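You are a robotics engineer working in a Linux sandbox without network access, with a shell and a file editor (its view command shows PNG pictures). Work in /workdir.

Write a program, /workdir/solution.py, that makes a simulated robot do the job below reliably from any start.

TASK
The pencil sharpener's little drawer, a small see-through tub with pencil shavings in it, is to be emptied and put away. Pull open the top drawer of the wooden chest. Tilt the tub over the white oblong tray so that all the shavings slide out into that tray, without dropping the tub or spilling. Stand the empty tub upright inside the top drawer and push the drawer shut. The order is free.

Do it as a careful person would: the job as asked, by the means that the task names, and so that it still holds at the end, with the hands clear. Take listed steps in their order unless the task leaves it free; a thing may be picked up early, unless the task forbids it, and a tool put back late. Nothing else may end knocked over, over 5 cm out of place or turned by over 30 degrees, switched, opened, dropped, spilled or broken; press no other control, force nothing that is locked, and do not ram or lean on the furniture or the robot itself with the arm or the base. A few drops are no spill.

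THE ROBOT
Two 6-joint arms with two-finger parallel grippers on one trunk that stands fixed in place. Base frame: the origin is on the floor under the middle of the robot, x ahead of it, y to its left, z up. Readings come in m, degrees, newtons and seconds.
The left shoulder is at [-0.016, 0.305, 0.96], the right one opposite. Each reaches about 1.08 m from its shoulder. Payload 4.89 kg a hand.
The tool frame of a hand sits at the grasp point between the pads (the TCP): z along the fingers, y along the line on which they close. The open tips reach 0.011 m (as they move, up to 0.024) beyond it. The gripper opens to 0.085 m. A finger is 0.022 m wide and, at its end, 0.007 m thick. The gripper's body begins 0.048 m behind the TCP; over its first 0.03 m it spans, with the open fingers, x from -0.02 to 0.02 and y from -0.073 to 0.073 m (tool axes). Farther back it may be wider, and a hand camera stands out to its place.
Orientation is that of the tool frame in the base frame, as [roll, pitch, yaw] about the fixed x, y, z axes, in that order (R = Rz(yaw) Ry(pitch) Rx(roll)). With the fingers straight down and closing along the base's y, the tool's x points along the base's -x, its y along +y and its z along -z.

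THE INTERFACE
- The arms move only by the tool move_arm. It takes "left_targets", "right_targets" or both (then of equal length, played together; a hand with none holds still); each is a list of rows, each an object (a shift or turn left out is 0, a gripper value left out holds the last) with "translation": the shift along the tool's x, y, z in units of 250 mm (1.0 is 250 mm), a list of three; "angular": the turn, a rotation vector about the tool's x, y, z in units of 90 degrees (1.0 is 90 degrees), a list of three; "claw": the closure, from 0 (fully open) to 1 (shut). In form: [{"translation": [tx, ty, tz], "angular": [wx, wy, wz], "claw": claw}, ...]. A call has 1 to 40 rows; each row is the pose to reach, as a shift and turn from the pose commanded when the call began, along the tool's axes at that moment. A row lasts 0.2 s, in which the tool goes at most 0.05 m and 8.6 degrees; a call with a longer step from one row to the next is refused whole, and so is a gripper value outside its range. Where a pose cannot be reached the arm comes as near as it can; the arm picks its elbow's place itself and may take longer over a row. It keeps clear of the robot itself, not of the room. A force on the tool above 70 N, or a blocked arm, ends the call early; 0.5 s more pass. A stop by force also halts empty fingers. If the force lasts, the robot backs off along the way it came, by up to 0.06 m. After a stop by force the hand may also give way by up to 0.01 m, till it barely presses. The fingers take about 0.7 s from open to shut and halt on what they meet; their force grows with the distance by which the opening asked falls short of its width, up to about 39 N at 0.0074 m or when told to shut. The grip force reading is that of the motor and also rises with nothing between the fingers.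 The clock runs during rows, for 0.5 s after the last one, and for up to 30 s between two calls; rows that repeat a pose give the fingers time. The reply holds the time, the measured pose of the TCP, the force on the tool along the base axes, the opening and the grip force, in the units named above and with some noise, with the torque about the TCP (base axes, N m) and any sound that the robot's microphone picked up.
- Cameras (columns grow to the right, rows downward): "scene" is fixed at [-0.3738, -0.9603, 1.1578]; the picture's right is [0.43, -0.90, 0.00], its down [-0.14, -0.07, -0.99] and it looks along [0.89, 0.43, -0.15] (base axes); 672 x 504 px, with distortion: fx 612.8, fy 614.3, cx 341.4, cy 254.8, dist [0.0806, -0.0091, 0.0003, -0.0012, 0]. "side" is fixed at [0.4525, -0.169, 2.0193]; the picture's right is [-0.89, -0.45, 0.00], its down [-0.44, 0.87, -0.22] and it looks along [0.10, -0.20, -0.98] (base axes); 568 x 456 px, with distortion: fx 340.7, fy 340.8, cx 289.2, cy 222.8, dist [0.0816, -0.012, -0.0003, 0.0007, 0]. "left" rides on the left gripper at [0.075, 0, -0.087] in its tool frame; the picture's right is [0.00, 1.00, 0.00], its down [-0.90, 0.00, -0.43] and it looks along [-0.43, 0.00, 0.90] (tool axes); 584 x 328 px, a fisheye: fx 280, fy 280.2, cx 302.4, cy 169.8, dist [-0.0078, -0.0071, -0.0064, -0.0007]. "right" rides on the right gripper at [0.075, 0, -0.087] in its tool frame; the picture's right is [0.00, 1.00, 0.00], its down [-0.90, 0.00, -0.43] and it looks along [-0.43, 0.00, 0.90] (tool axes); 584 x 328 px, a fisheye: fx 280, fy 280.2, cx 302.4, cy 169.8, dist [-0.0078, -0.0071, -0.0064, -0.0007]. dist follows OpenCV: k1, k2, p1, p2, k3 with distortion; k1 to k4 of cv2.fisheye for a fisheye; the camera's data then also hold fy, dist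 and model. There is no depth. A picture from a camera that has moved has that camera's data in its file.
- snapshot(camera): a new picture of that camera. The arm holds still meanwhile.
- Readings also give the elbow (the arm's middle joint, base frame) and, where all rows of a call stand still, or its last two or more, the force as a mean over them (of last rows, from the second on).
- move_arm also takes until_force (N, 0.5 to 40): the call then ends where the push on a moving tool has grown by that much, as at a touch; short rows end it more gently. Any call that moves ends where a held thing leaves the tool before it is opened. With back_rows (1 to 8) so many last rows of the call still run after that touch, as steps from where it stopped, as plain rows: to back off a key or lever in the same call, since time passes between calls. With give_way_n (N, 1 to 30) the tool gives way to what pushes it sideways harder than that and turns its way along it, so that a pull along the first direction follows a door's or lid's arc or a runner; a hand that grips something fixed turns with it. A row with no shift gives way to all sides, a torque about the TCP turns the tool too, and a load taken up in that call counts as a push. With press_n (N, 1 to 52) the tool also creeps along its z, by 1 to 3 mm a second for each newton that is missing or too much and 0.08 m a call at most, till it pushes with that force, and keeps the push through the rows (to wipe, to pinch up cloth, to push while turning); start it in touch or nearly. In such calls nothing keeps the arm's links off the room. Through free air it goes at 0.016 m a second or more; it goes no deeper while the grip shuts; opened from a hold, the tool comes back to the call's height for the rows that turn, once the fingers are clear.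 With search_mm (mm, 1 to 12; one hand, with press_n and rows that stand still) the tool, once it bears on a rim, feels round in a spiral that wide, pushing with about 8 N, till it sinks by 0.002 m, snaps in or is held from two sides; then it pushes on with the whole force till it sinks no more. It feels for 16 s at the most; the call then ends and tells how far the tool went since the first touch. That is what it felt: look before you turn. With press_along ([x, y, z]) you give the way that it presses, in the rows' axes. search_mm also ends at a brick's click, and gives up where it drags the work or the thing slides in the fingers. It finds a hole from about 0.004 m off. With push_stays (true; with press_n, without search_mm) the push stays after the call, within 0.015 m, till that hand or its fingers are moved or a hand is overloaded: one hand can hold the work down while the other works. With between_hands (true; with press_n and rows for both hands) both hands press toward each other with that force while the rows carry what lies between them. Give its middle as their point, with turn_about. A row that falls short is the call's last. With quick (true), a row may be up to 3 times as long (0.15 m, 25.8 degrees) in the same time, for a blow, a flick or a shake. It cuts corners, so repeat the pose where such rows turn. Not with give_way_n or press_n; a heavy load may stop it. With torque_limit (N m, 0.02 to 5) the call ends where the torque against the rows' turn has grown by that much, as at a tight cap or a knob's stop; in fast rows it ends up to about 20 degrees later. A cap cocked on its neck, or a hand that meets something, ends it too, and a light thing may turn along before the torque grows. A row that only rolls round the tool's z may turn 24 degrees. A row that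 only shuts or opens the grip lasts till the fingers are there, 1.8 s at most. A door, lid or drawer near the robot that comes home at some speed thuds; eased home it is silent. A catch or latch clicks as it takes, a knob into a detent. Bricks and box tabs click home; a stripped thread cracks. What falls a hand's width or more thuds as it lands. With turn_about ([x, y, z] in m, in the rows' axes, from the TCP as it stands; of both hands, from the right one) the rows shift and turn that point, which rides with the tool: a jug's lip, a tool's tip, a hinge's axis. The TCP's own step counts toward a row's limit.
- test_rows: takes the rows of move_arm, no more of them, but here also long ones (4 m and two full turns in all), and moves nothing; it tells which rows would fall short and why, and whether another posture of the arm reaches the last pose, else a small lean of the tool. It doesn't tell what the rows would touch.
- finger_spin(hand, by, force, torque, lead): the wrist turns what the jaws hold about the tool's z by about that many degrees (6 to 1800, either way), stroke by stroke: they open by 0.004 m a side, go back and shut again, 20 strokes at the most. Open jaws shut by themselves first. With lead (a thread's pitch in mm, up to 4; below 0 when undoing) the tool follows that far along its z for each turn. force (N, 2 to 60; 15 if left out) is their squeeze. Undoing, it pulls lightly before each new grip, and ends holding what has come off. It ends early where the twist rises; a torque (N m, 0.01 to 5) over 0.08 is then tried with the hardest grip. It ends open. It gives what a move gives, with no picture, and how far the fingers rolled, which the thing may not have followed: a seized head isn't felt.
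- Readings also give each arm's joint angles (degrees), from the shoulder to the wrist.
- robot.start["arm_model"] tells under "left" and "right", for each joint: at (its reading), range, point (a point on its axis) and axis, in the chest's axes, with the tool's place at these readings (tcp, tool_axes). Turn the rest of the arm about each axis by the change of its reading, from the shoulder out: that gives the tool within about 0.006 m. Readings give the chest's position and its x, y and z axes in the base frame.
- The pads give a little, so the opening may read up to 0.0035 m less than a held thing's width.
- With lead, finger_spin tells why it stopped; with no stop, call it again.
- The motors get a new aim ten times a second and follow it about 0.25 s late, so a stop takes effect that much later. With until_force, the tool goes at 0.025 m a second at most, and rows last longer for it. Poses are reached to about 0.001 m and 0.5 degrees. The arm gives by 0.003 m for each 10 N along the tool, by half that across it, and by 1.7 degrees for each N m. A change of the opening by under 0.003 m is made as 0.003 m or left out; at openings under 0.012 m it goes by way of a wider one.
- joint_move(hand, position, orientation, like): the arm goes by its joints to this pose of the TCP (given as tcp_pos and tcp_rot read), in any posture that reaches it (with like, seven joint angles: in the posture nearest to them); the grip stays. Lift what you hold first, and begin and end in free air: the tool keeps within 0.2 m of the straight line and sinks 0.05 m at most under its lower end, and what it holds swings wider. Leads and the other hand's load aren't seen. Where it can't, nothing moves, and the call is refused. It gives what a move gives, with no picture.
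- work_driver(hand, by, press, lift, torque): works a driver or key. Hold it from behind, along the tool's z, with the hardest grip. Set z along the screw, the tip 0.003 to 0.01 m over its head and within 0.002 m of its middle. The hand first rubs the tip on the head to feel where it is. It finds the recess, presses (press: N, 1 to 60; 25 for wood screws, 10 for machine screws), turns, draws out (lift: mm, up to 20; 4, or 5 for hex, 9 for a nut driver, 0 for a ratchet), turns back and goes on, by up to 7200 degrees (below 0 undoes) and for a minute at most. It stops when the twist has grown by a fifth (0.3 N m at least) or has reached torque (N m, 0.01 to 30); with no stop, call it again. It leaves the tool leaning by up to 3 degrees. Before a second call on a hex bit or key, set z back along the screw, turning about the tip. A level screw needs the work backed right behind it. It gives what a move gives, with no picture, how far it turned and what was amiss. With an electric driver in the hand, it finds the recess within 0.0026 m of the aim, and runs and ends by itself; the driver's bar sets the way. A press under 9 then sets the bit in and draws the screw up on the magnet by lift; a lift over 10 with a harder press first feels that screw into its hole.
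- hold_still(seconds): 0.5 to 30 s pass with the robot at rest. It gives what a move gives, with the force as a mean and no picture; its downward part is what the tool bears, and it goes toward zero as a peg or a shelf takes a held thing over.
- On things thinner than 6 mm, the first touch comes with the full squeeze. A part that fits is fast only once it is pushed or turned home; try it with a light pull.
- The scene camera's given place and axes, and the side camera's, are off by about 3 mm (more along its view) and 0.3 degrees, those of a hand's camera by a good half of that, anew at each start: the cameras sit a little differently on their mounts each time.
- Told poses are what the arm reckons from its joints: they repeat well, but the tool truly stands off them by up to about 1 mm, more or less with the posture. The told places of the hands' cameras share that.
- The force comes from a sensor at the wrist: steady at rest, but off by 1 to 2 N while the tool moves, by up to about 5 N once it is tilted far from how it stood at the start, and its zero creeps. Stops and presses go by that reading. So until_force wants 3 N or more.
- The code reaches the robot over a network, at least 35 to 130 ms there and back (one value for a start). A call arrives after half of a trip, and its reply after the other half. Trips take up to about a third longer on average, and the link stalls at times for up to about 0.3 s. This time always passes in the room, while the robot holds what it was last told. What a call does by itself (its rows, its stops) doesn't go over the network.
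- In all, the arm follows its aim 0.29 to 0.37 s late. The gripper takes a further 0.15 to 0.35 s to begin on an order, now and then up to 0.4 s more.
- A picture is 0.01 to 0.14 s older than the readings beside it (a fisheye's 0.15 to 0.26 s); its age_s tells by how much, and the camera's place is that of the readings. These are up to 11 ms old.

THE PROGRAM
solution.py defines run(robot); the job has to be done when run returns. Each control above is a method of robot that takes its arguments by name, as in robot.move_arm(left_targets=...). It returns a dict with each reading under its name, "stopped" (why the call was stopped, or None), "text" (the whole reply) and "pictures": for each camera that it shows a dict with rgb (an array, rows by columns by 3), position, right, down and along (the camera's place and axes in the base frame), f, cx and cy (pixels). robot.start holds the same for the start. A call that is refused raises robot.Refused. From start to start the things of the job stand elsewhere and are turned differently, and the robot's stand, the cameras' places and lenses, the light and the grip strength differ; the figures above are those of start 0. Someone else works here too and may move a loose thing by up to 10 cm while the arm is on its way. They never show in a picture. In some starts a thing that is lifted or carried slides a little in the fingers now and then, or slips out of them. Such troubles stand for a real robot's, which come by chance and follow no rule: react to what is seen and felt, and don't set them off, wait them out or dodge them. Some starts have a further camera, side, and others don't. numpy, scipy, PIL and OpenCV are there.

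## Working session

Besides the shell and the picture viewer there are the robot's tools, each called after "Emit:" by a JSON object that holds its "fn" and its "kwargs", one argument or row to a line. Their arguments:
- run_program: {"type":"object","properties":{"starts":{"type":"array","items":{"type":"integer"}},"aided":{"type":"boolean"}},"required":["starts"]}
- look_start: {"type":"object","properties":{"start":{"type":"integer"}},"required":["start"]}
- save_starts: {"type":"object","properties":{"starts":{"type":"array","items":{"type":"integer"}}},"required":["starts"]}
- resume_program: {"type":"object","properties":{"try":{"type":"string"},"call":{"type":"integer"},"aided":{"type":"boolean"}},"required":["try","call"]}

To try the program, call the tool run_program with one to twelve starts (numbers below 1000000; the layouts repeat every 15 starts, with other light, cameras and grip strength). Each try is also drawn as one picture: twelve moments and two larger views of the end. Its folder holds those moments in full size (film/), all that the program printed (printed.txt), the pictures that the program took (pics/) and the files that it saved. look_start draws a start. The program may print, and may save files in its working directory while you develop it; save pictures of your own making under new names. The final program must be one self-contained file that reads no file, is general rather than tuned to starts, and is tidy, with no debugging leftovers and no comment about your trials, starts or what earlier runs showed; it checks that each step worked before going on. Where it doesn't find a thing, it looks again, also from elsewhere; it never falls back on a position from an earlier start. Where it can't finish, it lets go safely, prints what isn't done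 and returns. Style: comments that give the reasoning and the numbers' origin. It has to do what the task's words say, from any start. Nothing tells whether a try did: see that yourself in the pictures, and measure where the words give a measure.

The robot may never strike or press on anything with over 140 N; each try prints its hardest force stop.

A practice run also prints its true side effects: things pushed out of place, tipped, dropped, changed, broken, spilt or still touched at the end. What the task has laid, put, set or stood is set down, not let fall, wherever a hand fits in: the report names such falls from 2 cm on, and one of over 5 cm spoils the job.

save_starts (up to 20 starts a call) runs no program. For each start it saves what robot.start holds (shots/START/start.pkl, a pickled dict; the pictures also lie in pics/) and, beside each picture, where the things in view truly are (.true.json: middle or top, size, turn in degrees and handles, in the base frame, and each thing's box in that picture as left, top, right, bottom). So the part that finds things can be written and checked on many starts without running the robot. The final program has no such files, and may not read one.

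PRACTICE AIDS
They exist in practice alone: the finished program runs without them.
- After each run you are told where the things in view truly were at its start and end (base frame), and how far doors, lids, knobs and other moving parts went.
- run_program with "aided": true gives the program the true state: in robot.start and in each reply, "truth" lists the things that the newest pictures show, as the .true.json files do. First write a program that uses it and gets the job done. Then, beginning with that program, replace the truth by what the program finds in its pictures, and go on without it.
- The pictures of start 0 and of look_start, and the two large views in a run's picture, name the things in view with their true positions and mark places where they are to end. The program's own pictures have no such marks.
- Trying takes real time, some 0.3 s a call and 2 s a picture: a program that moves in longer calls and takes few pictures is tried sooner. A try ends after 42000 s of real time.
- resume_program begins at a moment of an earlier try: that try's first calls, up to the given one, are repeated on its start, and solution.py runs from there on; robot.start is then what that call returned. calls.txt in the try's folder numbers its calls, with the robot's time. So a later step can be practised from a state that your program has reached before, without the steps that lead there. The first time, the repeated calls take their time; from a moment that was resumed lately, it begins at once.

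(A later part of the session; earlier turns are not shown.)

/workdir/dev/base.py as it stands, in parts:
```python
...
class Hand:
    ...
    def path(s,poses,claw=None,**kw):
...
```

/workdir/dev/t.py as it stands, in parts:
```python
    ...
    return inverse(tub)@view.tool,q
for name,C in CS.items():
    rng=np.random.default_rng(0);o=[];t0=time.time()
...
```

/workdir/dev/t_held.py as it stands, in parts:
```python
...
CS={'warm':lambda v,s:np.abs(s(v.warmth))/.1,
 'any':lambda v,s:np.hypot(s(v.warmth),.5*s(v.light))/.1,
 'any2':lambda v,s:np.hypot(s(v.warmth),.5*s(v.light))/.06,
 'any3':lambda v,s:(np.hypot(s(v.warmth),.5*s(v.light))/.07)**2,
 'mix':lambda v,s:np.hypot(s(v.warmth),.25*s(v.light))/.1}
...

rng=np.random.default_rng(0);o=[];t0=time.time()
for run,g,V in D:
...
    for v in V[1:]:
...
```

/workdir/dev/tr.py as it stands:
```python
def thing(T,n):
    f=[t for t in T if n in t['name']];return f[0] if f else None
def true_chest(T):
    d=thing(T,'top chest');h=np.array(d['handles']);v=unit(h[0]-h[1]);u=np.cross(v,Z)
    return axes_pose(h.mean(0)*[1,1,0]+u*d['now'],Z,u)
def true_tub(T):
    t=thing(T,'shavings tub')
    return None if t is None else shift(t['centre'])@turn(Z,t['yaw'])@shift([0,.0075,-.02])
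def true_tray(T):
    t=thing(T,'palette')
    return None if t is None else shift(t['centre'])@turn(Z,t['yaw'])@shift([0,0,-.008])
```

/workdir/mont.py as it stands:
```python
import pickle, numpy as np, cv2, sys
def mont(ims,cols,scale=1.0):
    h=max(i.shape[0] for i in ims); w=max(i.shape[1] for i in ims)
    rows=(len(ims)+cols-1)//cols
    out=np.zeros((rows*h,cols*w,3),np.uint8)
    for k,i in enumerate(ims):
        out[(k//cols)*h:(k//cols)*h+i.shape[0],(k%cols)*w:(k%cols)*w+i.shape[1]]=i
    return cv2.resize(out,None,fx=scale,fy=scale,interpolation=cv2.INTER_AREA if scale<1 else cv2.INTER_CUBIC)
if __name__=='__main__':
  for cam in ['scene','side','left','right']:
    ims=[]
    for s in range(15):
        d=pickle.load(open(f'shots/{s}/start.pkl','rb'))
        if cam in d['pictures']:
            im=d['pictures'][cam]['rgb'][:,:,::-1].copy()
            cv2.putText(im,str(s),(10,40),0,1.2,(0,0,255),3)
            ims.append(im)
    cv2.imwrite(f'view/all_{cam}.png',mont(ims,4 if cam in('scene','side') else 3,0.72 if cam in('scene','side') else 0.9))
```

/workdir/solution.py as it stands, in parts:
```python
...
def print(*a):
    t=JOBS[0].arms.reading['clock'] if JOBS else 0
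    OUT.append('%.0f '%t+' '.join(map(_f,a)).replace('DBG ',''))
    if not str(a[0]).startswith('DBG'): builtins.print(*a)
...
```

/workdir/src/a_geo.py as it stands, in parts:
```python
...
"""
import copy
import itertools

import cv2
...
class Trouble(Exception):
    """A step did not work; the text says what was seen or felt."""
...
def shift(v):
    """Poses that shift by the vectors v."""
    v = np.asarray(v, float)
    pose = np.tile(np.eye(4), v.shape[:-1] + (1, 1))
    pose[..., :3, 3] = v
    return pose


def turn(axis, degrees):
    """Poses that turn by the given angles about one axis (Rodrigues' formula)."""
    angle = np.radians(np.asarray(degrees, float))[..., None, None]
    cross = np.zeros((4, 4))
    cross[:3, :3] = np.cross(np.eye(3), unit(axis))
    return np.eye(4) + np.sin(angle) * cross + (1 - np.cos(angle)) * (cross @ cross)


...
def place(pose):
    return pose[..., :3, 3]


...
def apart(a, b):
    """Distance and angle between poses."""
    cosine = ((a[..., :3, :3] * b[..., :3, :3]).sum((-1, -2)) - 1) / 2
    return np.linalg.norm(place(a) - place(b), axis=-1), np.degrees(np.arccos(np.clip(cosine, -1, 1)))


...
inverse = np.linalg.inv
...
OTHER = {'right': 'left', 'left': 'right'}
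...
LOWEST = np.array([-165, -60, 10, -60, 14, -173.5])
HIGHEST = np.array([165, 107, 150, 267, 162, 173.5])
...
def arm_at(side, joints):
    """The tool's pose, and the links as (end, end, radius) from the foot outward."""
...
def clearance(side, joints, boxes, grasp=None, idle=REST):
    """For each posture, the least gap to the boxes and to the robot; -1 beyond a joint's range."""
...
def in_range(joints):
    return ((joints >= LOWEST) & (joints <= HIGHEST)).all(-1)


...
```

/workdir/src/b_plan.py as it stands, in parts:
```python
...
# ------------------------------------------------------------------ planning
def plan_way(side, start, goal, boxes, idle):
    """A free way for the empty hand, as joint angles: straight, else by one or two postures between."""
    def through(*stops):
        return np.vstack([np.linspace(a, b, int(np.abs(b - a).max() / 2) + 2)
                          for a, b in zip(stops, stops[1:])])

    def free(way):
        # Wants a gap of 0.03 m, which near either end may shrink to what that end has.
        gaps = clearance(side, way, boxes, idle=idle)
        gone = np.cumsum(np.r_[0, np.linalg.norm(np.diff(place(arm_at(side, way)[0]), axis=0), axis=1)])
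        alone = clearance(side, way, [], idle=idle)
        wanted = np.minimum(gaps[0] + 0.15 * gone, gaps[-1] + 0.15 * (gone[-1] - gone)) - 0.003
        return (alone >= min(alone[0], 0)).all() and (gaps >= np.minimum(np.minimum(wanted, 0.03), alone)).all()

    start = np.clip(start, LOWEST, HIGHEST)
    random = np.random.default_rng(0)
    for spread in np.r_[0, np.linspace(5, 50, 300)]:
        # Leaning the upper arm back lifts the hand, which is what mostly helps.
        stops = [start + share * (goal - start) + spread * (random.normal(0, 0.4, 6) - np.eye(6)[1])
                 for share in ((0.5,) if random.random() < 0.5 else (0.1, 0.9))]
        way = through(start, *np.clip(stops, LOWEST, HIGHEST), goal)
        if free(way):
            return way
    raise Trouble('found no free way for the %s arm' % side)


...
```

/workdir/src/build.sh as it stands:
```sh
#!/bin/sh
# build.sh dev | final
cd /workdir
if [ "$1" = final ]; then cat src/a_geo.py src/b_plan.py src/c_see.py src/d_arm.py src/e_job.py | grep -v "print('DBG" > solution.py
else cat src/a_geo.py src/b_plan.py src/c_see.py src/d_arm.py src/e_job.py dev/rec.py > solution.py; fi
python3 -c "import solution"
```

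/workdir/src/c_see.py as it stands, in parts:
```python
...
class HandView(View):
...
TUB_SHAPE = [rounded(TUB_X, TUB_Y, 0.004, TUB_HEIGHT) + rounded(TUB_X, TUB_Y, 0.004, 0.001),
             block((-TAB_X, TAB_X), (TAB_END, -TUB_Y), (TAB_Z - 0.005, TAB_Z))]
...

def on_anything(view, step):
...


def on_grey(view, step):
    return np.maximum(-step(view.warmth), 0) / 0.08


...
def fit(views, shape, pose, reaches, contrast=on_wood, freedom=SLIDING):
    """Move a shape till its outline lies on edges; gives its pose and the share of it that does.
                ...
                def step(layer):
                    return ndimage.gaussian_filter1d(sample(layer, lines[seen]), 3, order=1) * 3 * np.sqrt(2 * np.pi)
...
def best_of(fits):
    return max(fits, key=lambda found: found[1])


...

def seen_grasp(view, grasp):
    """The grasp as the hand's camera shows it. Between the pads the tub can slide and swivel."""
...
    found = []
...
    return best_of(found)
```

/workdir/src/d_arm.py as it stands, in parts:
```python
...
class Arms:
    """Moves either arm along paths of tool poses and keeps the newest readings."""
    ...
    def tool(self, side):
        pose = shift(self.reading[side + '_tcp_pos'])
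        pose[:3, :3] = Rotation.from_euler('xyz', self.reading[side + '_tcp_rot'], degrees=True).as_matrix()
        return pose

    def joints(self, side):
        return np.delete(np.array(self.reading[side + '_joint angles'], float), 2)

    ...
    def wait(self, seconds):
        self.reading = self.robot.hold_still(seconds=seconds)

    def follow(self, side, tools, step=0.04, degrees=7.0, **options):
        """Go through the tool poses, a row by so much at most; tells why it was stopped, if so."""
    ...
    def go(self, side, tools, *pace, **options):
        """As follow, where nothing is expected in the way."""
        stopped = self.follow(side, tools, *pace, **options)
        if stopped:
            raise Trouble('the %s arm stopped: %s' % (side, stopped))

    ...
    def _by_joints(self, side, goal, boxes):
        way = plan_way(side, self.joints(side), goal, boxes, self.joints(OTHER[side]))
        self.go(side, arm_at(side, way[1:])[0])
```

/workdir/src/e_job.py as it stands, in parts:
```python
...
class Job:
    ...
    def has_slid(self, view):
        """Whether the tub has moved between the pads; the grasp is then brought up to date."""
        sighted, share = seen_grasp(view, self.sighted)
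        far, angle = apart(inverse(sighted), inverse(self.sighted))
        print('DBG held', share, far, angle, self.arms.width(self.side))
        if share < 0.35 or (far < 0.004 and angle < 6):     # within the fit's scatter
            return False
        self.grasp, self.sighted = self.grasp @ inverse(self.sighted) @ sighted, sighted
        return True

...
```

View /workdir/view/a.png

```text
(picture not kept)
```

```bash
cd /workdir && python3 - <<'EOF'
p='src/c_see.py';s=open(p).read()
a=s.index("def seen_grasp(")
s=s[:a]+'''def seen_grasp(view, grasp):
    """The grasp as the hand's camera shows it. Between the pads the tub can slide and swivel."""
    view = copy.copy(view)
    view.free = np.ones_like(view.free)         # the rim is in front of the fingers
    x, y, z = grasp[:3, :3].T
    loose, tight = ((x, z), (y,)), ((y,), (x, z))
    found = []
    for swivel, reach in itertools.product((0, -8, 8, -20, 20), (0.004, 0.015)):
        tub = view.tool @ turn(Y, swivel) @ inverse(grasp)
        for freedom, reaches in ((loose, (reach, 0.004)), (tight, (0.003,)), (loose, (0.003,))):
            tub, share = fit([view], TUB_SHAPE, tub, reaches, on_anything, freedom)
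        # Of two poses that fit about as well, the less changed one is the likelier.
        far, angle = apart(tub @ grasp, view.tool)
        found.append((inverse(tub) @ view.tool, share - 4 * far - 0.003 * angle))
    return best_of(found)
'''
s=s.replace('''def on_grey(view, step):''','''def on_anything(view, step):
    return np.hypot(step(view.warmth), step(view.light) / 2) / 0.06


def on_grey(view, step):''')
open(p,'w').write(s)
p='src/a_geo.py';s=open(p).read()
s=s.replace("import itertools\n","import copy\nimport itertools\n");open(p,'w').write(s)
s=open('dev/t.py').read()
s=s[:s.index("for name,C in CS.items():")]+'''
rng=np.random.default_rng(0);o=[];t0=time.time()
for run,g,V in D:
    g0,q0=seen_grasp(V[0],g)
    for v in V[1:]:
        S=g0@shift([rng.uniform(-.01,.01),0,rng.uniform(-.01,.01)])@turn(Y,rng.uniform(-15,15))
        g2,q=seen_grasp(v,S);g3,q3=seen_grasp(v,g0)
        o.append((*apart(inverse(g2),inverse(g0)),q,*apart(inverse(g3),inverse(g0)),q3))
o=np.sort(o,0);print(o[:4],o[50],o[-6:],time.time()-t0)
'''
open('dev/t_held.py','w').write(s)
EOF
python3 dev/t_held.py
cat src/a_geo.py src/b_plan.py src/d_arm.py > solution.py; cat >> solution.py <<'EOF'
import re,pickle
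def run(robot):
    A=Arms(robot);A.wait(.5);side='right';q0=A.joints(side);R={}
    for q4 in range(0,261,20):
        for q6 in list(range(-165,166,15))+[173]:
            g=q0.copy();g[3]=q4;g[5]=q6;g[4]=110;g[1]=0;g[2]=70
            Q=np.vstack([np.linspace(q0,g,11)[1:],[np.r_[g[:4],a,q6] for a in range(116,171,2)]])
            rows=[{'translation': (place(p) / 0.25).tolist(),'angular': (Rotation.from_matrix(p[:3, :3]).as_rotvec(degrees=True) / 90).tolist()} for p in inverse(A.tool(side))@arm_at(side,Q)[0]]
            try: R[q4,q6]=robot.test_rows(right_targets=rows)['text']
            except Exception as e: R[q4,q6]='ERR'+str(e)
    pickle.dump(R,open('r.pkl','wb'));print(q0,R[100,-90])
EOF
head -14 runs/021_start106/calls.txt
```

```text
[[0.    0.    0.8   0.    0.    0.845]
 [0.    0.016 0.81  0.    0.    0.847]
 [0.    0.046 0.82  0.    0.    0.861]
 [0.    0.076 0.825 0.    0.    0.866]] [0.001 1.166 0.899 0.001 0.844 0.951] [[0.003 2.614 0.947 0.002 2.192 0.988]
 [0.003 2.739 0.947 0.002 2.294 0.989]
 [0.003 2.755 0.947 0.002 2.306 0.989]
 [0.003 3.038 0.949 0.003 2.448 0.989]
 [0.003 3.204 0.95  0.003 2.533 0.992]
 [0.006 4.239 0.964 0.003 3.14  0.992]] 46.92467522621155
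1 3.6 s move_arm
2 8.9 s move_arm
3 9.0 s snapshot
4 11.5 s move_arm
5 11.6 s snapshot
6 17.9 s move_arm
7 22.9 s move_arm
8 22.9 s snapshot
9 24.9 s move_arm
10 27.1 s move_arm
11 29.3 s move_arm
12 31.4 s move_arm
13 36.5 s move_arm
14 38.9 s move_arm
```

Emit:
{"fn": "resume_program", "kwargs": {
  "try": "021_start106",
  "call": 7
}}

```text
start 106: the program ran to its end; ended at 53 s after 337 calls; force stops 0; side effects: none; picture: runs/022_start106/film.png
truly, at the start (base frame, m): top chest drawer middle [0.923, 0.1, 0.734], slid to 0.0 (shut 0.0, open 0.343); shavings tub middle [0.849, -0.213, 0.86], turned 56.0 degrees; palette tray middle [0.86, 0.0, 0.848], turned 76.0 degrees
truly, at the end (base frame, m): top chest drawer middle [0.923, 0.1, 0.734], slid to 0.0 (shut 0.0, open 0.343); shavings tub middle [0.849, -0.213, 0.86], turned 56.0 degrees; palette tray middle [0.86, 0.0, 0.848], turned 76.0 degrees; second chest drawer middle [0.922, 0.1, 0.596], slid to 0.0 (shut 0.0, open 0.343)
truly, parts that move: top chest drawer slides from 0 (shut) to 343 (open) mm: 0 at the start, 0 to 0 on the way, 0 at the end; second chest drawer slides from 0 (shut) to 343 (open) mm: 0 at the start, 0 to 0 on the way, 0 at the end
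[  0.  -25.2 105.5  80.4  89.8 157.5] right hand would fall short: row 8, 9, 10, 11, 12, 13, 14, 15, 16, 17, 18, 19, 20, 21, 22, 23, 24, 25, 26, 27, 28, 29, 30, 31, 32, 33, 34, 35, 36, 37, 38 (row 8: joint 6 at its end (1 is at the shoulder); short by 0.013 m and 137.0 degrees; no clear posture reaches the last pose from here; it does with the tool turned by [-14.0, -2.0, 4.0] degrees about the base axes)
```

```bash
cd /workdir && cat src/a_geo.py src/b_plan.py src/d_arm.py > solution.py; cat >> solution.py <<'EOF'
import re,pickle
def run(robot):
    A=Arms(robot);A.wait(.5);side='right';R={}
    for q6 in [173]+list(range(165,-166,-15)):
        q0=np.array([-10,-10,75,120,100,q6]);A.go(side,arm_at(side,np.linspace(A.joints(side),q0,12)[1:])[0]);q0=A.joints(side)
        for q4 in range(0,261,20):
            g=q0.copy();g[3]=q4;g[4]=110
            Q=np.vstack([np.linspace(q0,g,11)[1:],[np.r_[g[:4],a,q6] for a in range(116,171,2)]])
            rows=[{'translation': (place(p) / 0.25).tolist(),'angular': (Rotation.from_matrix(p[:3, :3]).as_rotvec(degrees=True) / 90).tolist()} for p in inverse(A.tool(side))@arm_at(side,Q)[0]]
            try: R[q4,q6]=robot.test_rows(right_targets=rows)['text']
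            except Exception as e: R[q4,q6]='ERR'+str(e)
    pickle.dump(R,open('r.pkl','wb'));print(q0,R[100,-90])
EOF
```

```text
(no output)
```

Emit:
{"fn": "resume_program", "kwargs": {
  "try": "021_start106",
  "call": 7
}}

```text
start 106: the program ran to its end; ended at 101 s after 361 calls; force stops 0; side effects: none; picture: runs/023_start106/film.png
truly, at the start (base frame, m): top chest drawer middle [0.923, 0.1, 0.734], slid to 0.0 (shut 0.0, open 0.343); shavings tub middle [0.849, -0.213, 0.86], turned 56.0 degrees; palette tray middle [0.86, 0.0, 0.848], turned 76.0 degrees
truly, at the end (base frame, m): top chest drawer middle [0.923, 0.1, 0.734], slid to 0.0 (shut 0.0, open 0.343); shavings tub middle [0.849, -0.213, 0.86], turned 56.0 degrees; palette tray middle [0.86, 0.0, 0.848], turned 76.0 degrees; second chest drawer middle [0.922, 0.1, 0.596], slid to 0.0 (shut 0.0, open 0.343)
truly, parts that move: top chest drawer slides from 0 (shut) to 343 (open) mm: 0 at the start, 0 to 0 on the way, 0 at the end; second chest drawer slides from 0 (shut) to 343 (open) mm: 0 at the start, 0 to 0 on the way, 0 at the end
[ -10.2  -10.1   75.1  120.    99.5 -165.1] right hand would fall short: row 30, 31, 32, 33, 34, 35, 36, 37, 38 (row 30: the arm would meet the robot's body; short by 0.007 m and 2.0 degrees; no clear posture reaches the last pose from here; it does with the tool turned by [-15.0, 1.0, 2.0] degrees about the base axes)
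```

```bash
cd /workdir && cat > dev/t.py <<'EOF'
import sys;sys.path.insert(0,'/workdir/dev')
from lib import *
import re
R=pickle.load(open('runs/023_start106/r.pkl','rb'))
Q6=list(range(-165,166,15))+[173]
print('    ',' '.join('%4d'%a for a in Q6))
for q4 in range(0,261,20):
    o=[];o2=[]
    for q6 in Q6:
        m=re.search(r'\(row (\d+): (.*?);',R[q4,q6])
        o.append('   -' if not m else '%3d%s'%(116+2*(int(m[1])-11),'' if 'body' in m[2] else '?'))
        c=clearance('right',np.array([[-10,-10,75,q4,a,q6] for a in range(116,171,2)],float),[]);o2.append(116+2*np.argmax(c<0))
    print('%4d'%q4,' '.join('%4s'%a for a in o));print('mine',' '.join('%4s'%a for a in o2))
EOF
python3 dev/t.py
```

```text
     -165 -150 -135 -120 -105  -90  -75  -60  -45  -30  -15    0   15   30   45   60   75   90  105  120  135  150  165  173
   0    -  128  116  116  116  116  120  128  136  164    -    -    -  128  116  116  116  116  120  126  136  166    -    -
mine  138  146  116  116  116  116  120  116  116  116  116  118  126  134  116  116  116  116  120  126  132  128  130  132
  20    -  164  144  140  140  142  148  158    -    -    -    -    -  162  144  140  140  142  148  158    -    -    -    -
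mine  164  164  162  154  150  152  160  134  124  124  124  130  140  150  162  154  150  152  160  164  160  156  156  156
  40    -  158  152  152  152  154  160  170    -    -    -    -    -  158  152  152  152  154  160  170    -    -    -    -
mine  164  164  162  158  160  164  164  140  136  136  138  144  154  164  162  158  160  164  164  164  160  158  158  160
  60    -  156  152  152  152  156  164  170    -    -    -    -    -  154  152  152  152  158  164    -    -    -    -    -
mine  164  164  162  158  160  164  164  140  138  140  144  150  158  164  162  158  160  164  164  164  160  158  158  160
  80    -  152  150  150  152  156  162  170    -    -    -    -    -  152  150  150  152  156  162  170    -    -    -    -
mine  164  164  162  158  160  164  164  140  138  140  144  150  160  164  162  158  160  164  164  164  160  158  158  160
 100    -  152  148  148  150  154  160  168    -    -    -    -    -  150  148  148  150  154  160  168    -    -    -    -
mine  164  164  162  158  160  164  164  140  138  140  144  150  160  164  162  158  160  164  164  164  160  158  158  160
 120    -  152  148  148  148  152  158  166    -    -    -    -    -  150  148  148  148  152  158  166    -    -    -    -
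mine  164  164  162  158  160  164  164  140  138  140  144  150  160  164  162  158  160  164  164  164  160  158  158  160
 140    -  152  148  148  148  152  158  166    -    -    -    -    -  152  148  148  148  152  158  166    -    -    -    -
mine  164  164  162  158  160  164  164  140  138  140  144  150  160  164  162  158  160  164  164  164  160  158  158  160
 160    -  158  148  148  148  152  158  166    -    -    -    -    -  156  148  148  148  152  158  166    -    -    -    -
mine  164  164  162  158  160  164  164  140  138  140  144  150  160  164  162  158  160  164  164  164  160  158  158  160
 180    -  168  150  150  150  154  160  168    -    -    -    -    -  168  150  150  148  152  158  166    -    -    -    -
mine  164  164  162  158  160  164  164  140  138  140  144  150  160  164  162  158  160  164  164  164  160  158  158  160
 200  168  160  152  152  152  154  160  170    -    -    -    -  168  160  152  152  150  154  160  168    -    -    -    -
mine  164  164  162  158  160  164  154  140  138  140  144  150  160  164  162  158  160  164  164  164  160  158  158  160
 220  158  156  154  154  154  156  162    -    -    -    -  164  158  154  154  154  154  156  162    -    -    -    -  168
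mine  164  162  160  158  160  154  146  140  138  140  144  150  160  162  160  158  160  164  162  158  156  156  158  160
 240  150  150  150  150  152  158  164  170  168  168  158  152  150  150  150  150  152  158  164  168  170  168  158  154
mine  158  156  156  154  148  144  140  138  138  140  144  150  158  156  156  156  156  154  152  150  152  154  156  158
 260  142  142  142  144  150  154  160  160  158  158  148  142  142  142  142  146  150  154  158  160  158  158  146  144
mine  146  146  142  138  134  134  132  132  134  138  144  146  146  146  146  146  144  142  142  142  144  146  146  146
```

```bash
cd /workdir && python3 - <<'EOF'
p='src/a_geo.py';s=open(p).read()
s=s.replace('''    return ((joints >= LOWEST) & (joints <= HIGHEST)).all(-1)
''','''    # The robot also balks where the wrist folds the gripper toward the forearm; this bound
    # on the fifth joint lies 2 degrees or more inside what test_rows allows.
    q4, q5, q6 = np.moveaxis(joints[..., 3:], -1, 0)
    folded = np.minimum(145 + 20 * np.sin(np.radians(q6 - 48)) ** 4 - np.maximum(30 - q4, 0), 256 - 0.45 * q4)
    return ((joints >= LOWEST) & (joints <= HIGHEST)).all(-1) & (q5 <= folded)
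''')
open(p,'w').write(s)
p='src/b_plan.py';s=open(p).read()
s=s.replace('''    start = np.clip(start, LOWEST, HIGHEST)
    random = np.random.default_rng(0)
''','''    start = np.clip(start, LOWEST, HIGHEST)
    while not in_range(start):
        start[4] -= 0.5
    random = np.random.default_rng(seed)
''').replace("def plan_way(side, start, goal, boxes, idle):","def plan_way(side, start, goal, boxes, idle, seed):")
open(p,'w').write(s)
p='src/d_arm.py';s=open(p).read()
s=s.replace('''        way = plan_way(side, self.joints(side), goal, boxes, self.joints(OTHER[side]))
        self.go(side, arm_at(side, way[1:])[0])
''','''        for seed in range(3):       # where the robot balks at one way, another may do
            way = plan_way(side, self.joints(side), goal, boxes, self.joints(OTHER[side]), seed)
            stopped = self.follow(side, arm_at(side, way[1:])[0])
            if not stopped or self.reading['stopped']:
                break
        if stopped:
            raise Trouble('the %s arm stopped: %s' % (side, stopped))
''')
open(p,'w').write(s)
p='src/e_job.py';s=open(p).read()
s=s.replace("if share < 0.35 or (far < 0.004 and angle < 6):","if share < 0.6 or (far < 0.004 and angle < 5): ")
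open(p,'w').write(s)
EOF
cat dev/study.py; src/build.sh dev
```

```text
import sys,time,pickle,json,glob
for f in('a_geo','b_plan'): exec(open(f'/workdir/src/{f}.py').read())
np.set_printoptions(precision=3,suppress=True,linewidth=200)
def shot(s):
    d=pickle.load(open(f'/workdir/shots/{s}/start.pkl','rb'));T={}
    for f in glob.glob(f'/workdir/shots/{s}/pics/*.true.json'):
        for t in json.load(open(f))['things']: T[t['name']]=t
    d['truth']=list(T.values());return d
exec(open('/workdir/dev/tr.py').read())
def study(room,tag):
    t=time.time()
    try: side,y,g,d=plan_pull(room)
    except Trouble as e: print(tag,e);return
    room.opening=d;room.contents=[box(room.drawer(),(.13,.25),(-.28,-.16),(.717,.747)),box(room.drawer(),(.11,.15),(.01,.07),(.717,.747))]
    s=f'{tag} pull {side} {y} tilt {180-lean(g):.0f} d {d:.2f} |'
    c,side,g=plan_pick(room)
    if side is None: print(s,'NO PICK',len(tub_grasps(room)),place(room.tub),heading(room.tub).round(),place(room.tray));return
    for last in POUR_ENDS:
        c2,way,tilts,tubs=plan_pour(side,g,lifted(plan_take(side,g,room)[1]@inverse(g)),room,last)
        if way is not None: break
    s+=f' last {last}'
    q=joints_for(side,tubs@g)
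    dn=-tubs[18][2,:3]
    s+=f' pick {side} c {c:.2f} bear {heading(g):.0f} tilt {180-lean(g):.0f} pour c {c2:.2f} az {np.degrees(np.arctan2(dn[1],dn[0])):.0f} low {apply(tubs[[16,20,24]],TUB_BALLS[:,:3])[...,2].min(-1)-.84} carryz {place(way)[:,2].max()-.84:.3f} j3 {q[:,2].min():.0f}'
    way,tub=plan_stow(side,g,tubs[0],room)
    s+=' NO STOW' if way is None else f' stow {place(inverse(room.drawer())@tub)[:2]} {heading(inverse(room.chest)@tub@g):.0f}'
    print(s,f'{time.time()-t:.1f}s',flush=True)
def room_of(T):
    room=Room(true_chest(T));room.tub=true_tub(T);room.tray=true_tray(T)
    room.clutter=[box(room.chest,(.04,.44),(.09,.38),(.84,.91))]
    return room
def random_room(s):
    r=np.random.default_rng(s);room=room_of(shot(int(r.integers(15)))['truth'])
    while 1:
        room.tub=room.chest@shift([r.uniform(.05,.41),r.uniform(-.355,.0),.84])@turn(Z,r.uniform(0,360))
        room.tray=room.chest@shift([r.uniform(.1,.37),r.uniform(-.31,-.02),.84])@turn(Z,r.uniform(0,360))
        if box_distance(box(room.tray,(-.1,.1),(-.07,.07),(0,.1)),place(room.tub)[None])[0]>.062 and np.linalg.norm((place(room.tub)-SHOULDER)[:2])<1.05 and np.linalg.norm((place(room.tray)-SHOULDER)[:2])<1.10: return room
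if __name__=='__main__':
    if len(sys.argv)==1:
        for s in range(15): study(room_of(shot(s)['truth']),s)
    else:
        for s in range(int(sys.argv[1]),int(sys.argv[2])): study(random_room(s),s)
```

Emit:
{"fn": "run_program", "kwargs": {
  "starts": [109,110,111,112,113,114,115,116,117,118,119,121]
}}

```text
start 109: the program ran to its end; ended at 133 s after 54 calls; force stops 0; side effects: none; picture: runs/024_start109/film.png
truly, at the start (base frame, m): top chest drawer middle [0.873, 0.15, 0.734], slid to 0.0 (shut 0.0, open 0.343); shavings tub middle [0.951, -0.183, 0.86], turned -153.0 degrees; palette tray middle [1.044, 0.045, 0.848], turned 84.0 degrees
truly, at the end (base frame, m): top chest drawer middle [0.873, 0.15, 0.734], slid to -0.0 (shut 0.0, open 0.343); shavings tub middle [0.845, 0.392, 0.737], turned -75.0 degrees; palette tray middle [1.044, 0.045, 0.848], turned 84.0 degrees
truly, parts that move: top chest drawer slides from 0 (shut) to 343 (open) mm: 0 at the start, 0 to 296.5 on the way, -0 at the end; second chest drawer slides from 0 (shut) to 343 (open) mm: 0 at the start, 0 to 0 on the way, 0 at the end; third chest drawer slides from 0 (shut) to 343 (open) mm: -0 at the start, -0 to -0 on the way, -0 at the end; pencil tin lid turns from 0 (shut) to 104 (open) degrees: 104 at the start, 104 to 104 on the way, 104 at the end
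Done.

start 110: the program ran to its end; ended at 132 s after 52 calls; force stops 0; side effects: none; picture: runs/024_start110/film.png
truly, at the start (base frame, m): top chest drawer middle [0.923, 0.1, 0.734], slid to 0.0 (shut 0.0, open 0.343); shavings tub middle [0.82, -0.24, 0.86], turned -156.0 degrees; palette tray middle [0.96, 0.015, 0.848], turned 15.0 degrees
truly, at the end (base frame, m): top chest drawer middle [0.923, 0.1, 0.734], slid to 0.0 (shut 0.0, open 0.343); shavings tub middle [0.964, 0.045, 0.737], turned 180.0 degrees; palette tray middle [0.96, 0.015, 0.848], turned 15.0 degrees
truly, parts that move: top chest drawer slides from 0 (shut) to 343 (open) mm: 0 at the start, 0 to 299.3 on the way, 0 at the end; second chest drawer slides from 0 (shut) to 343 (open) mm: 0 at the start, 0 to 0 on the way, 0 at the end; third chest drawer slides from 0 (shut) to 343 (open) mm: -0 at the start, -0 to -0 on the way, -0 at the end; pencil tin lid turns from 0 (shut) to 104 (open) degrees: 104 at the start, 104 to 104 on the way, 104 at the end
Done.

start 111: the program ran to its end; ended at 109 s after 44 calls; force stops 0; side effects: none; picture: runs/024_start111/film.png
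truly, at the start (base frame, m): top chest drawer middle [0.873, 0.1, 0.734], slid to 0.0 (shut 0.0, open 0.343); shavings tub middle [0.894, -0.104, 0.86], turned -121.0 degrees; palette tray middle [0.893, 0.075, 0.848], turned -158.0 degrees
truly, at the end (base frame, m): top chest drawer middle [0.573, 0.1, 0.734], slid to 0.2997 (shut 0.0, open 0.343); shavings tub middle [0.62, 0.253, 0.737], turned -120.0 degrees; palette tray middle [0.893, 0.075, 0.848], turned -158.0 degrees; top chest drawer inside top [0.631, 0.1, 0.717], turned -90.0 degrees; eraser middle [0.531, 0.14, 0.723], turned -80.0 degrees; paper tray middle [0.94, 0.409, 0.872], turned -90.0 degrees; masking tape middle [0.591, -0.12, 0.729], turned -90.0 degrees; second chest drawer middle [0.872, 0.1, 0.596], slid to 0.0 (shut 0.0, open 0.343)
truly, parts that move: top chest drawer slides from 0 (shut) to 343 (open) mm: 0 at the start, 0 to 299.7 on the way, 299.7 at the end; second chest drawer slides from 0 (shut) to 343 (open) mm: 0 at the start, 0 to 0 on the way, 0 at the end; third chest drawer slides from 0 (shut) to 343 (open) mm: -0 at the start, -0 to -0 on the way, -0 at the end
Stopped: found no free way for the right arm

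start 112: the program ran to its end; ended at 139 s after 54 calls; force stops 0; side effects: none; picture: runs/024_start112/film.png
truly, at the start (base frame, m): top chest drawer middle [0.823, 0.1, 0.734], slid to 0.0 (shut 0.0, open 0.343); shavings tub middle [1.029, -0.252, 0.86], turned 13.0 degrees; palette tray middle [0.9, 0.043, 0.848], turned 50.0 degrees
truly, at the end (base frame, m): top chest drawer middle [0.823, 0.1, 0.734], slid to 0.0 (shut 0.0, open 0.343); shavings tub middle [0.814, 0.279, 0.737], turned 106.0 degrees; palette tray middle [0.9, 0.043, 0.848], turned 50.0 degrees
truly, parts that move: top chest drawer slides from 0 (shut) to 343 (open) mm: 0 at the start, 0 to 284.8 on the way, 0 at the end; second chest drawer slides from 0 (shut) to 343 (open) mm: 0 at the start, 0 to 0 on the way, 0 at the end; third chest drawer slides from 0 (shut) to 343 (open) mm: -0 at the start, -0 to -0 on the way, -0 at the end
Done.

start 113: the program ran to its end; ended at 137 s after 54 calls; force stops 0; side effects: none; picture: runs/024_start113/film.png
truly, at the start (base frame, m): top chest drawer middle [0.923, 0.15, 0.734], slid to 0.0 (shut 0.0, open 0.343); shavings tub middle [0.796, -0.074, 0.86], turned 179.0 degrees; palette tray middle [0.932, -0.048, 0.848], turned -85.0 degrees
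truly, at the end (base frame, m): top chest drawer middle [0.923, 0.15, 0.734], slid to 0.0 (shut 0.0, open 0.343); shavings tub middle [0.896, 0.399, 0.737], turned -165.0 degrees; palette tray middle [0.932, -0.048, 0.848], turned -85.0 degrees
truly, parts that move: top chest drawer slides from 0 (shut) to 343 (open) mm: 0 at the start, 0 to 298.2 on the way, 0 at the end; second chest drawer slides from 0 (shut) to 343 (open) mm: 0 at the start, 0 to 0 on the way, 0 at the end; third chest drawer slides from 0 (shut) to 343 (open) mm: -0 at the start, -0 to -0 on the way, -0 at the end
Done.

start 114: the program ran to its end; ended at 130 s after 51 calls; force stops 0; side effects: none; picture: runs/024_start114/film.png
truly, at the start (base frame, m): top chest drawer middle [0.724, -0.582, 0.734], slid to 0.0 (shut 0.0, open 0.343); shavings tub middle [0.572, -0.791, 0.86], turned -34.0 degrees; palette tray middle [0.815, -0.718, 0.848], turned -1.0 degrees
truly, at the end (base frame, m): top chest drawer middle [0.724, -0.582, 0.734], slid to 0.0 (shut 0.0, open 0.343); shavings tub middle [0.828, -0.465, 0.737], turned 150.0 degrees; palette tray middle [0.815, -0.718, 0.848], turned -1.0 degrees
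truly, parts that move: top chest drawer slides from 0 (shut) to 343 (open) mm: 0 at the start, 0 to 239.1 on the way, 0 at the end; second chest drawer slides from 0 (shut) to 343 (open) mm: 0 at the start, 0 to 0 on the way, 0 at the end; third chest drawer slides from 0 (shut) to 343 (open) mm: -0 at the start, -0 to -0 on the way, -0 at the end
Done.

start 115: the program ran to its end; ended at 144 s after 54 calls; force stops 0; side effects: none; picture: runs/024_start115/film.png
truly, at the start (base frame, m): top chest drawer middle [0.923, 0.15, 0.734], slid to 0.0 (shut 0.0, open 0.343); shavings tub middle [1.015, -0.133, 0.86], turned 18.0 degrees; palette tray middle [0.924, 0.064, 0.848], turned -171.0 degrees
truly, at the end (base frame, m): top chest drawer middle [0.923, 0.15, 0.734], slid to 0.0 (shut 0.0, open 0.343); shavings tub middle [0.904, 0.396, 0.737], turned 105.0 degrees; palette tray middle [0.924, 0.064, 0.848], turned -171.0 degrees
truly, parts that move: top chest drawer slides from 0 (shut) to 343 (open) mm: 0 at the start, 0 to 300.1 on the way, 0 at the end; second chest drawer slides from 0 (shut) to 343 (open) mm: 0 at the start, 0 to 0 on the way, 0 at the end; third chest drawer slides from 0 (shut) to 343 (open) mm: -0 at the start, -0 to -0 on the way, -0 at the end
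Done.

start 116: the program ran to its end; ended at 137 s after 54 calls; force stops 0; side effects: none; picture: runs/024_start116/film.png
truly, at the start (base frame, m): top chest drawer middle [0.973, 0.1, 0.734], slid to 0.0 (shut 0.0, open 0.343); shavings tub middle [0.9, -0.249, 0.86], turned 130.0 degrees; palette tray middle [0.958, 0.036, 0.848], turned 55.0 degrees
truly, at the end (base frame, m): top chest drawer middle [0.973, 0.1, 0.734], slid to 0.0 (shut 0.0, open 0.343); shavings tub middle [0.979, 0.318, 0.737], turned -165.0 degrees; palette tray middle [0.958, 0.036, 0.848], turned 55.0 degrees
truly, parts that move: top chest drawer slides from 0 (shut) to 343 (open) mm: 0 at the start, 0 to 297 on the way, 0 at the end; second chest drawer slides from 0 (shut) to 343 (open) mm: 0 at the start, 0 to 0 on the way, 0 at the end; third chest drawer slides from 0 (shut) to 343 (open) mm: -0 at the start, -0 to -0 on the way, -0 at the end; pencil tin lid turns from 0 (shut) to 104 (open) degrees: 104 at the start, 104 to 104 on the way, 104 at the end
Done.

start 117: the program ran to its end; ended at 102 s after 42 calls; force stops 0; side effects: none; picture: runs/024_start117/film.png
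truly, at the start (base frame, m): top chest drawer middle [0.823, 0.1, 0.734], slid to 0.0 (shut 0.0, open 0.343); shavings tub middle [0.79, -0.069, 0.86], turned 61.0 degrees; palette tray middle [0.972, -0.147, 0.848], turned 104.0 degrees
truly, at the end (base frame, m): top chest drawer middle [0.523, 0.1, 0.734], slid to 0.2997 (shut 0.0, open 0.343); shavings tub middle [0.611, 0.122, 0.737], turned 46.0 degrees; palette tray middle [0.972, -0.147, 0.848], turned 104.0 degrees; top chest drawer inside top [0.581, 0.1, 0.717], turned -90.0 degrees; eraser middle [0.481, 0.14, 0.723], turned -80.0 degrees; masking tape middle [0.541, -0.12, 0.729], turned -90.0 degrees; paper tray middle [0.89, 0.319, 0.872], turned -90.0 degrees; second chest drawer middle [0.822, 0.1, 0.596], slid to 0.0 (shut 0.0, open 0.343)
truly, parts that move: top chest drawer slides from 0 (shut) to 343 (open) mm: 0 at the start, 0 to 299.7 on the way, 299.7 at the end; second chest drawer slides from 0 (shut) to 343 (open) mm: 0 at the start, 0 to 0 on the way, 0 at the end; third chest drawer slides from 0 (shut) to 343 (open) mm: -0 at the start, -0 to -0 on the way, -0 at the end
Stopped: found no free way for the right arm

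start 118: the program ran to its end; ended at 88 s after 34 calls; force stops 0; side effects: shavings tub is still touched; paper tray is still touched; picture: runs/024_start118/film.png
truly, at the start (base frame, m): top chest drawer middle [0.823, 0.1, 0.734], slid to 0.0 (shut 0.0, open 0.343); shavings tub middle [0.801, -0.136, 0.86], turned 176.0 degrees; palette tray middle [0.949, 0.045, 0.848], turned -37.0 degrees
truly, at the end (base frame, m): top chest drawer middle [0.534, 0.1, 0.734], slid to 0.289 (shut 0.0, open 0.343); shavings tub middle [0.993, 0.09, 0.89], turned -152.0 degrees; palette tray middle [0.949, 0.045, 0.848], turned -37.0 degrees; top chest drawer inside top [0.592, 0.1, 0.717], turned -90.0 degrees; paper tray middle [0.958, 0.35, 0.873], turned -90.0 degrees; second chest drawer middle [0.822, 0.1, 0.596], slid to 0.0 (shut 0.0, open 0.343)
truly, parts that move: top chest drawer slides from 0 (shut) to 343 (open) mm: 0 at the start, 0 to 289 on the way, 289 at the end; second chest drawer slides from 0 (shut) to 343 (open) mm: 0 at the start, 0 to 0 on the way, 0 at the end; third chest drawer slides from 0 (shut) to 343 (open) mm: -0 at the start, -0 to -0 on the way, -0 at the end
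Stopped: found no way to put the tub back

start 119: the program ran to its end; ended at 123 s after 51 calls; force stops 0; side effects: none; picture: runs/024_start119/film.png
truly, at the start (base frame, m): top chest drawer middle [0.15, -0.973, 0.734], slid to 0.0 (shut 0.0, open 0.343); shavings tub middle [0.057, -0.866, 0.86], turned 101.0 degrees; palette tray middle [0.154, -1.128, 0.848], turned 86.0 degrees
truly, at the end (base frame, m): top chest drawer middle [0.15, -0.973, 0.734], slid to 0.0 (shut 0.0, open 0.343); shavings tub middle [0.292, -0.944, 0.737], turned -90.0 degrees; palette tray middle [0.154, -1.128, 0.848], turned 86.0 degrees
truly, parts that move: top chest drawer slides from 0 (shut) to 343 (open) mm: 0 at the start, 0 to 216.7 on the way, 0 at the end; second chest drawer slides from 0 (shut) to 343 (open) mm: 0 at the start, 0 to 0 on the way, 0 at the end; third chest drawer slides from 0 (shut) to 343 (open) mm: -0 at the start, -0 to -0 on the way, -0 at the end
Done.

start 121: the program ran to its end; ended at 113 s after 44 calls; force stops 0; side effects: none; picture: runs/024_start121/film.png
truly, at the start (base frame, m): top chest drawer middle [0.923, 0.1, 0.734], slid to 0.0 (shut 0.0, open 0.343); shavings tub middle [0.849, -0.213, 0.86], turned 56.0 degrees; palette tray middle [0.86, 0.0, 0.848], turned 76.0 degrees
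truly, at the end (base frame, m): top chest drawer middle [0.628, 0.1, 0.734], slid to 0.2956 (shut 0.0, open 0.343); shavings tub middle [0.677, 0.244, 0.737], turned 61.0 degrees; palette tray middle [0.86, 0.0, 0.848], turned 76.0 degrees; top chest drawer inside top [0.685, 0.1, 0.717], turned -90.0 degrees; eraser middle [0.585, 0.14, 0.723], turned -80.0 degrees; paper tray middle [0.99, 0.306, 0.872], turned -90.0 degrees; masking tape middle [0.645, -0.12, 0.729], turned -90.0 degrees; second chest drawer middle [0.922, 0.1, 0.596], slid to 0.0 (shut 0.0, open 0.343)
truly, parts that move: top chest drawer slides from 0 (shut) to 343 (open) mm: 0 at the start, 0 to 295.6 on the way, 295.6 at the end; second chest drawer slides from 0 (shut) to 343 (open) mm: 0 at the start, 0 to 0 on the way, 0 at the end; third chest drawer slides from 0 (shut) to 343 (open) mm: -0 at the start, -0 to -0 on the way, -0 at the end
Stopped: found no free way for the right arm
```

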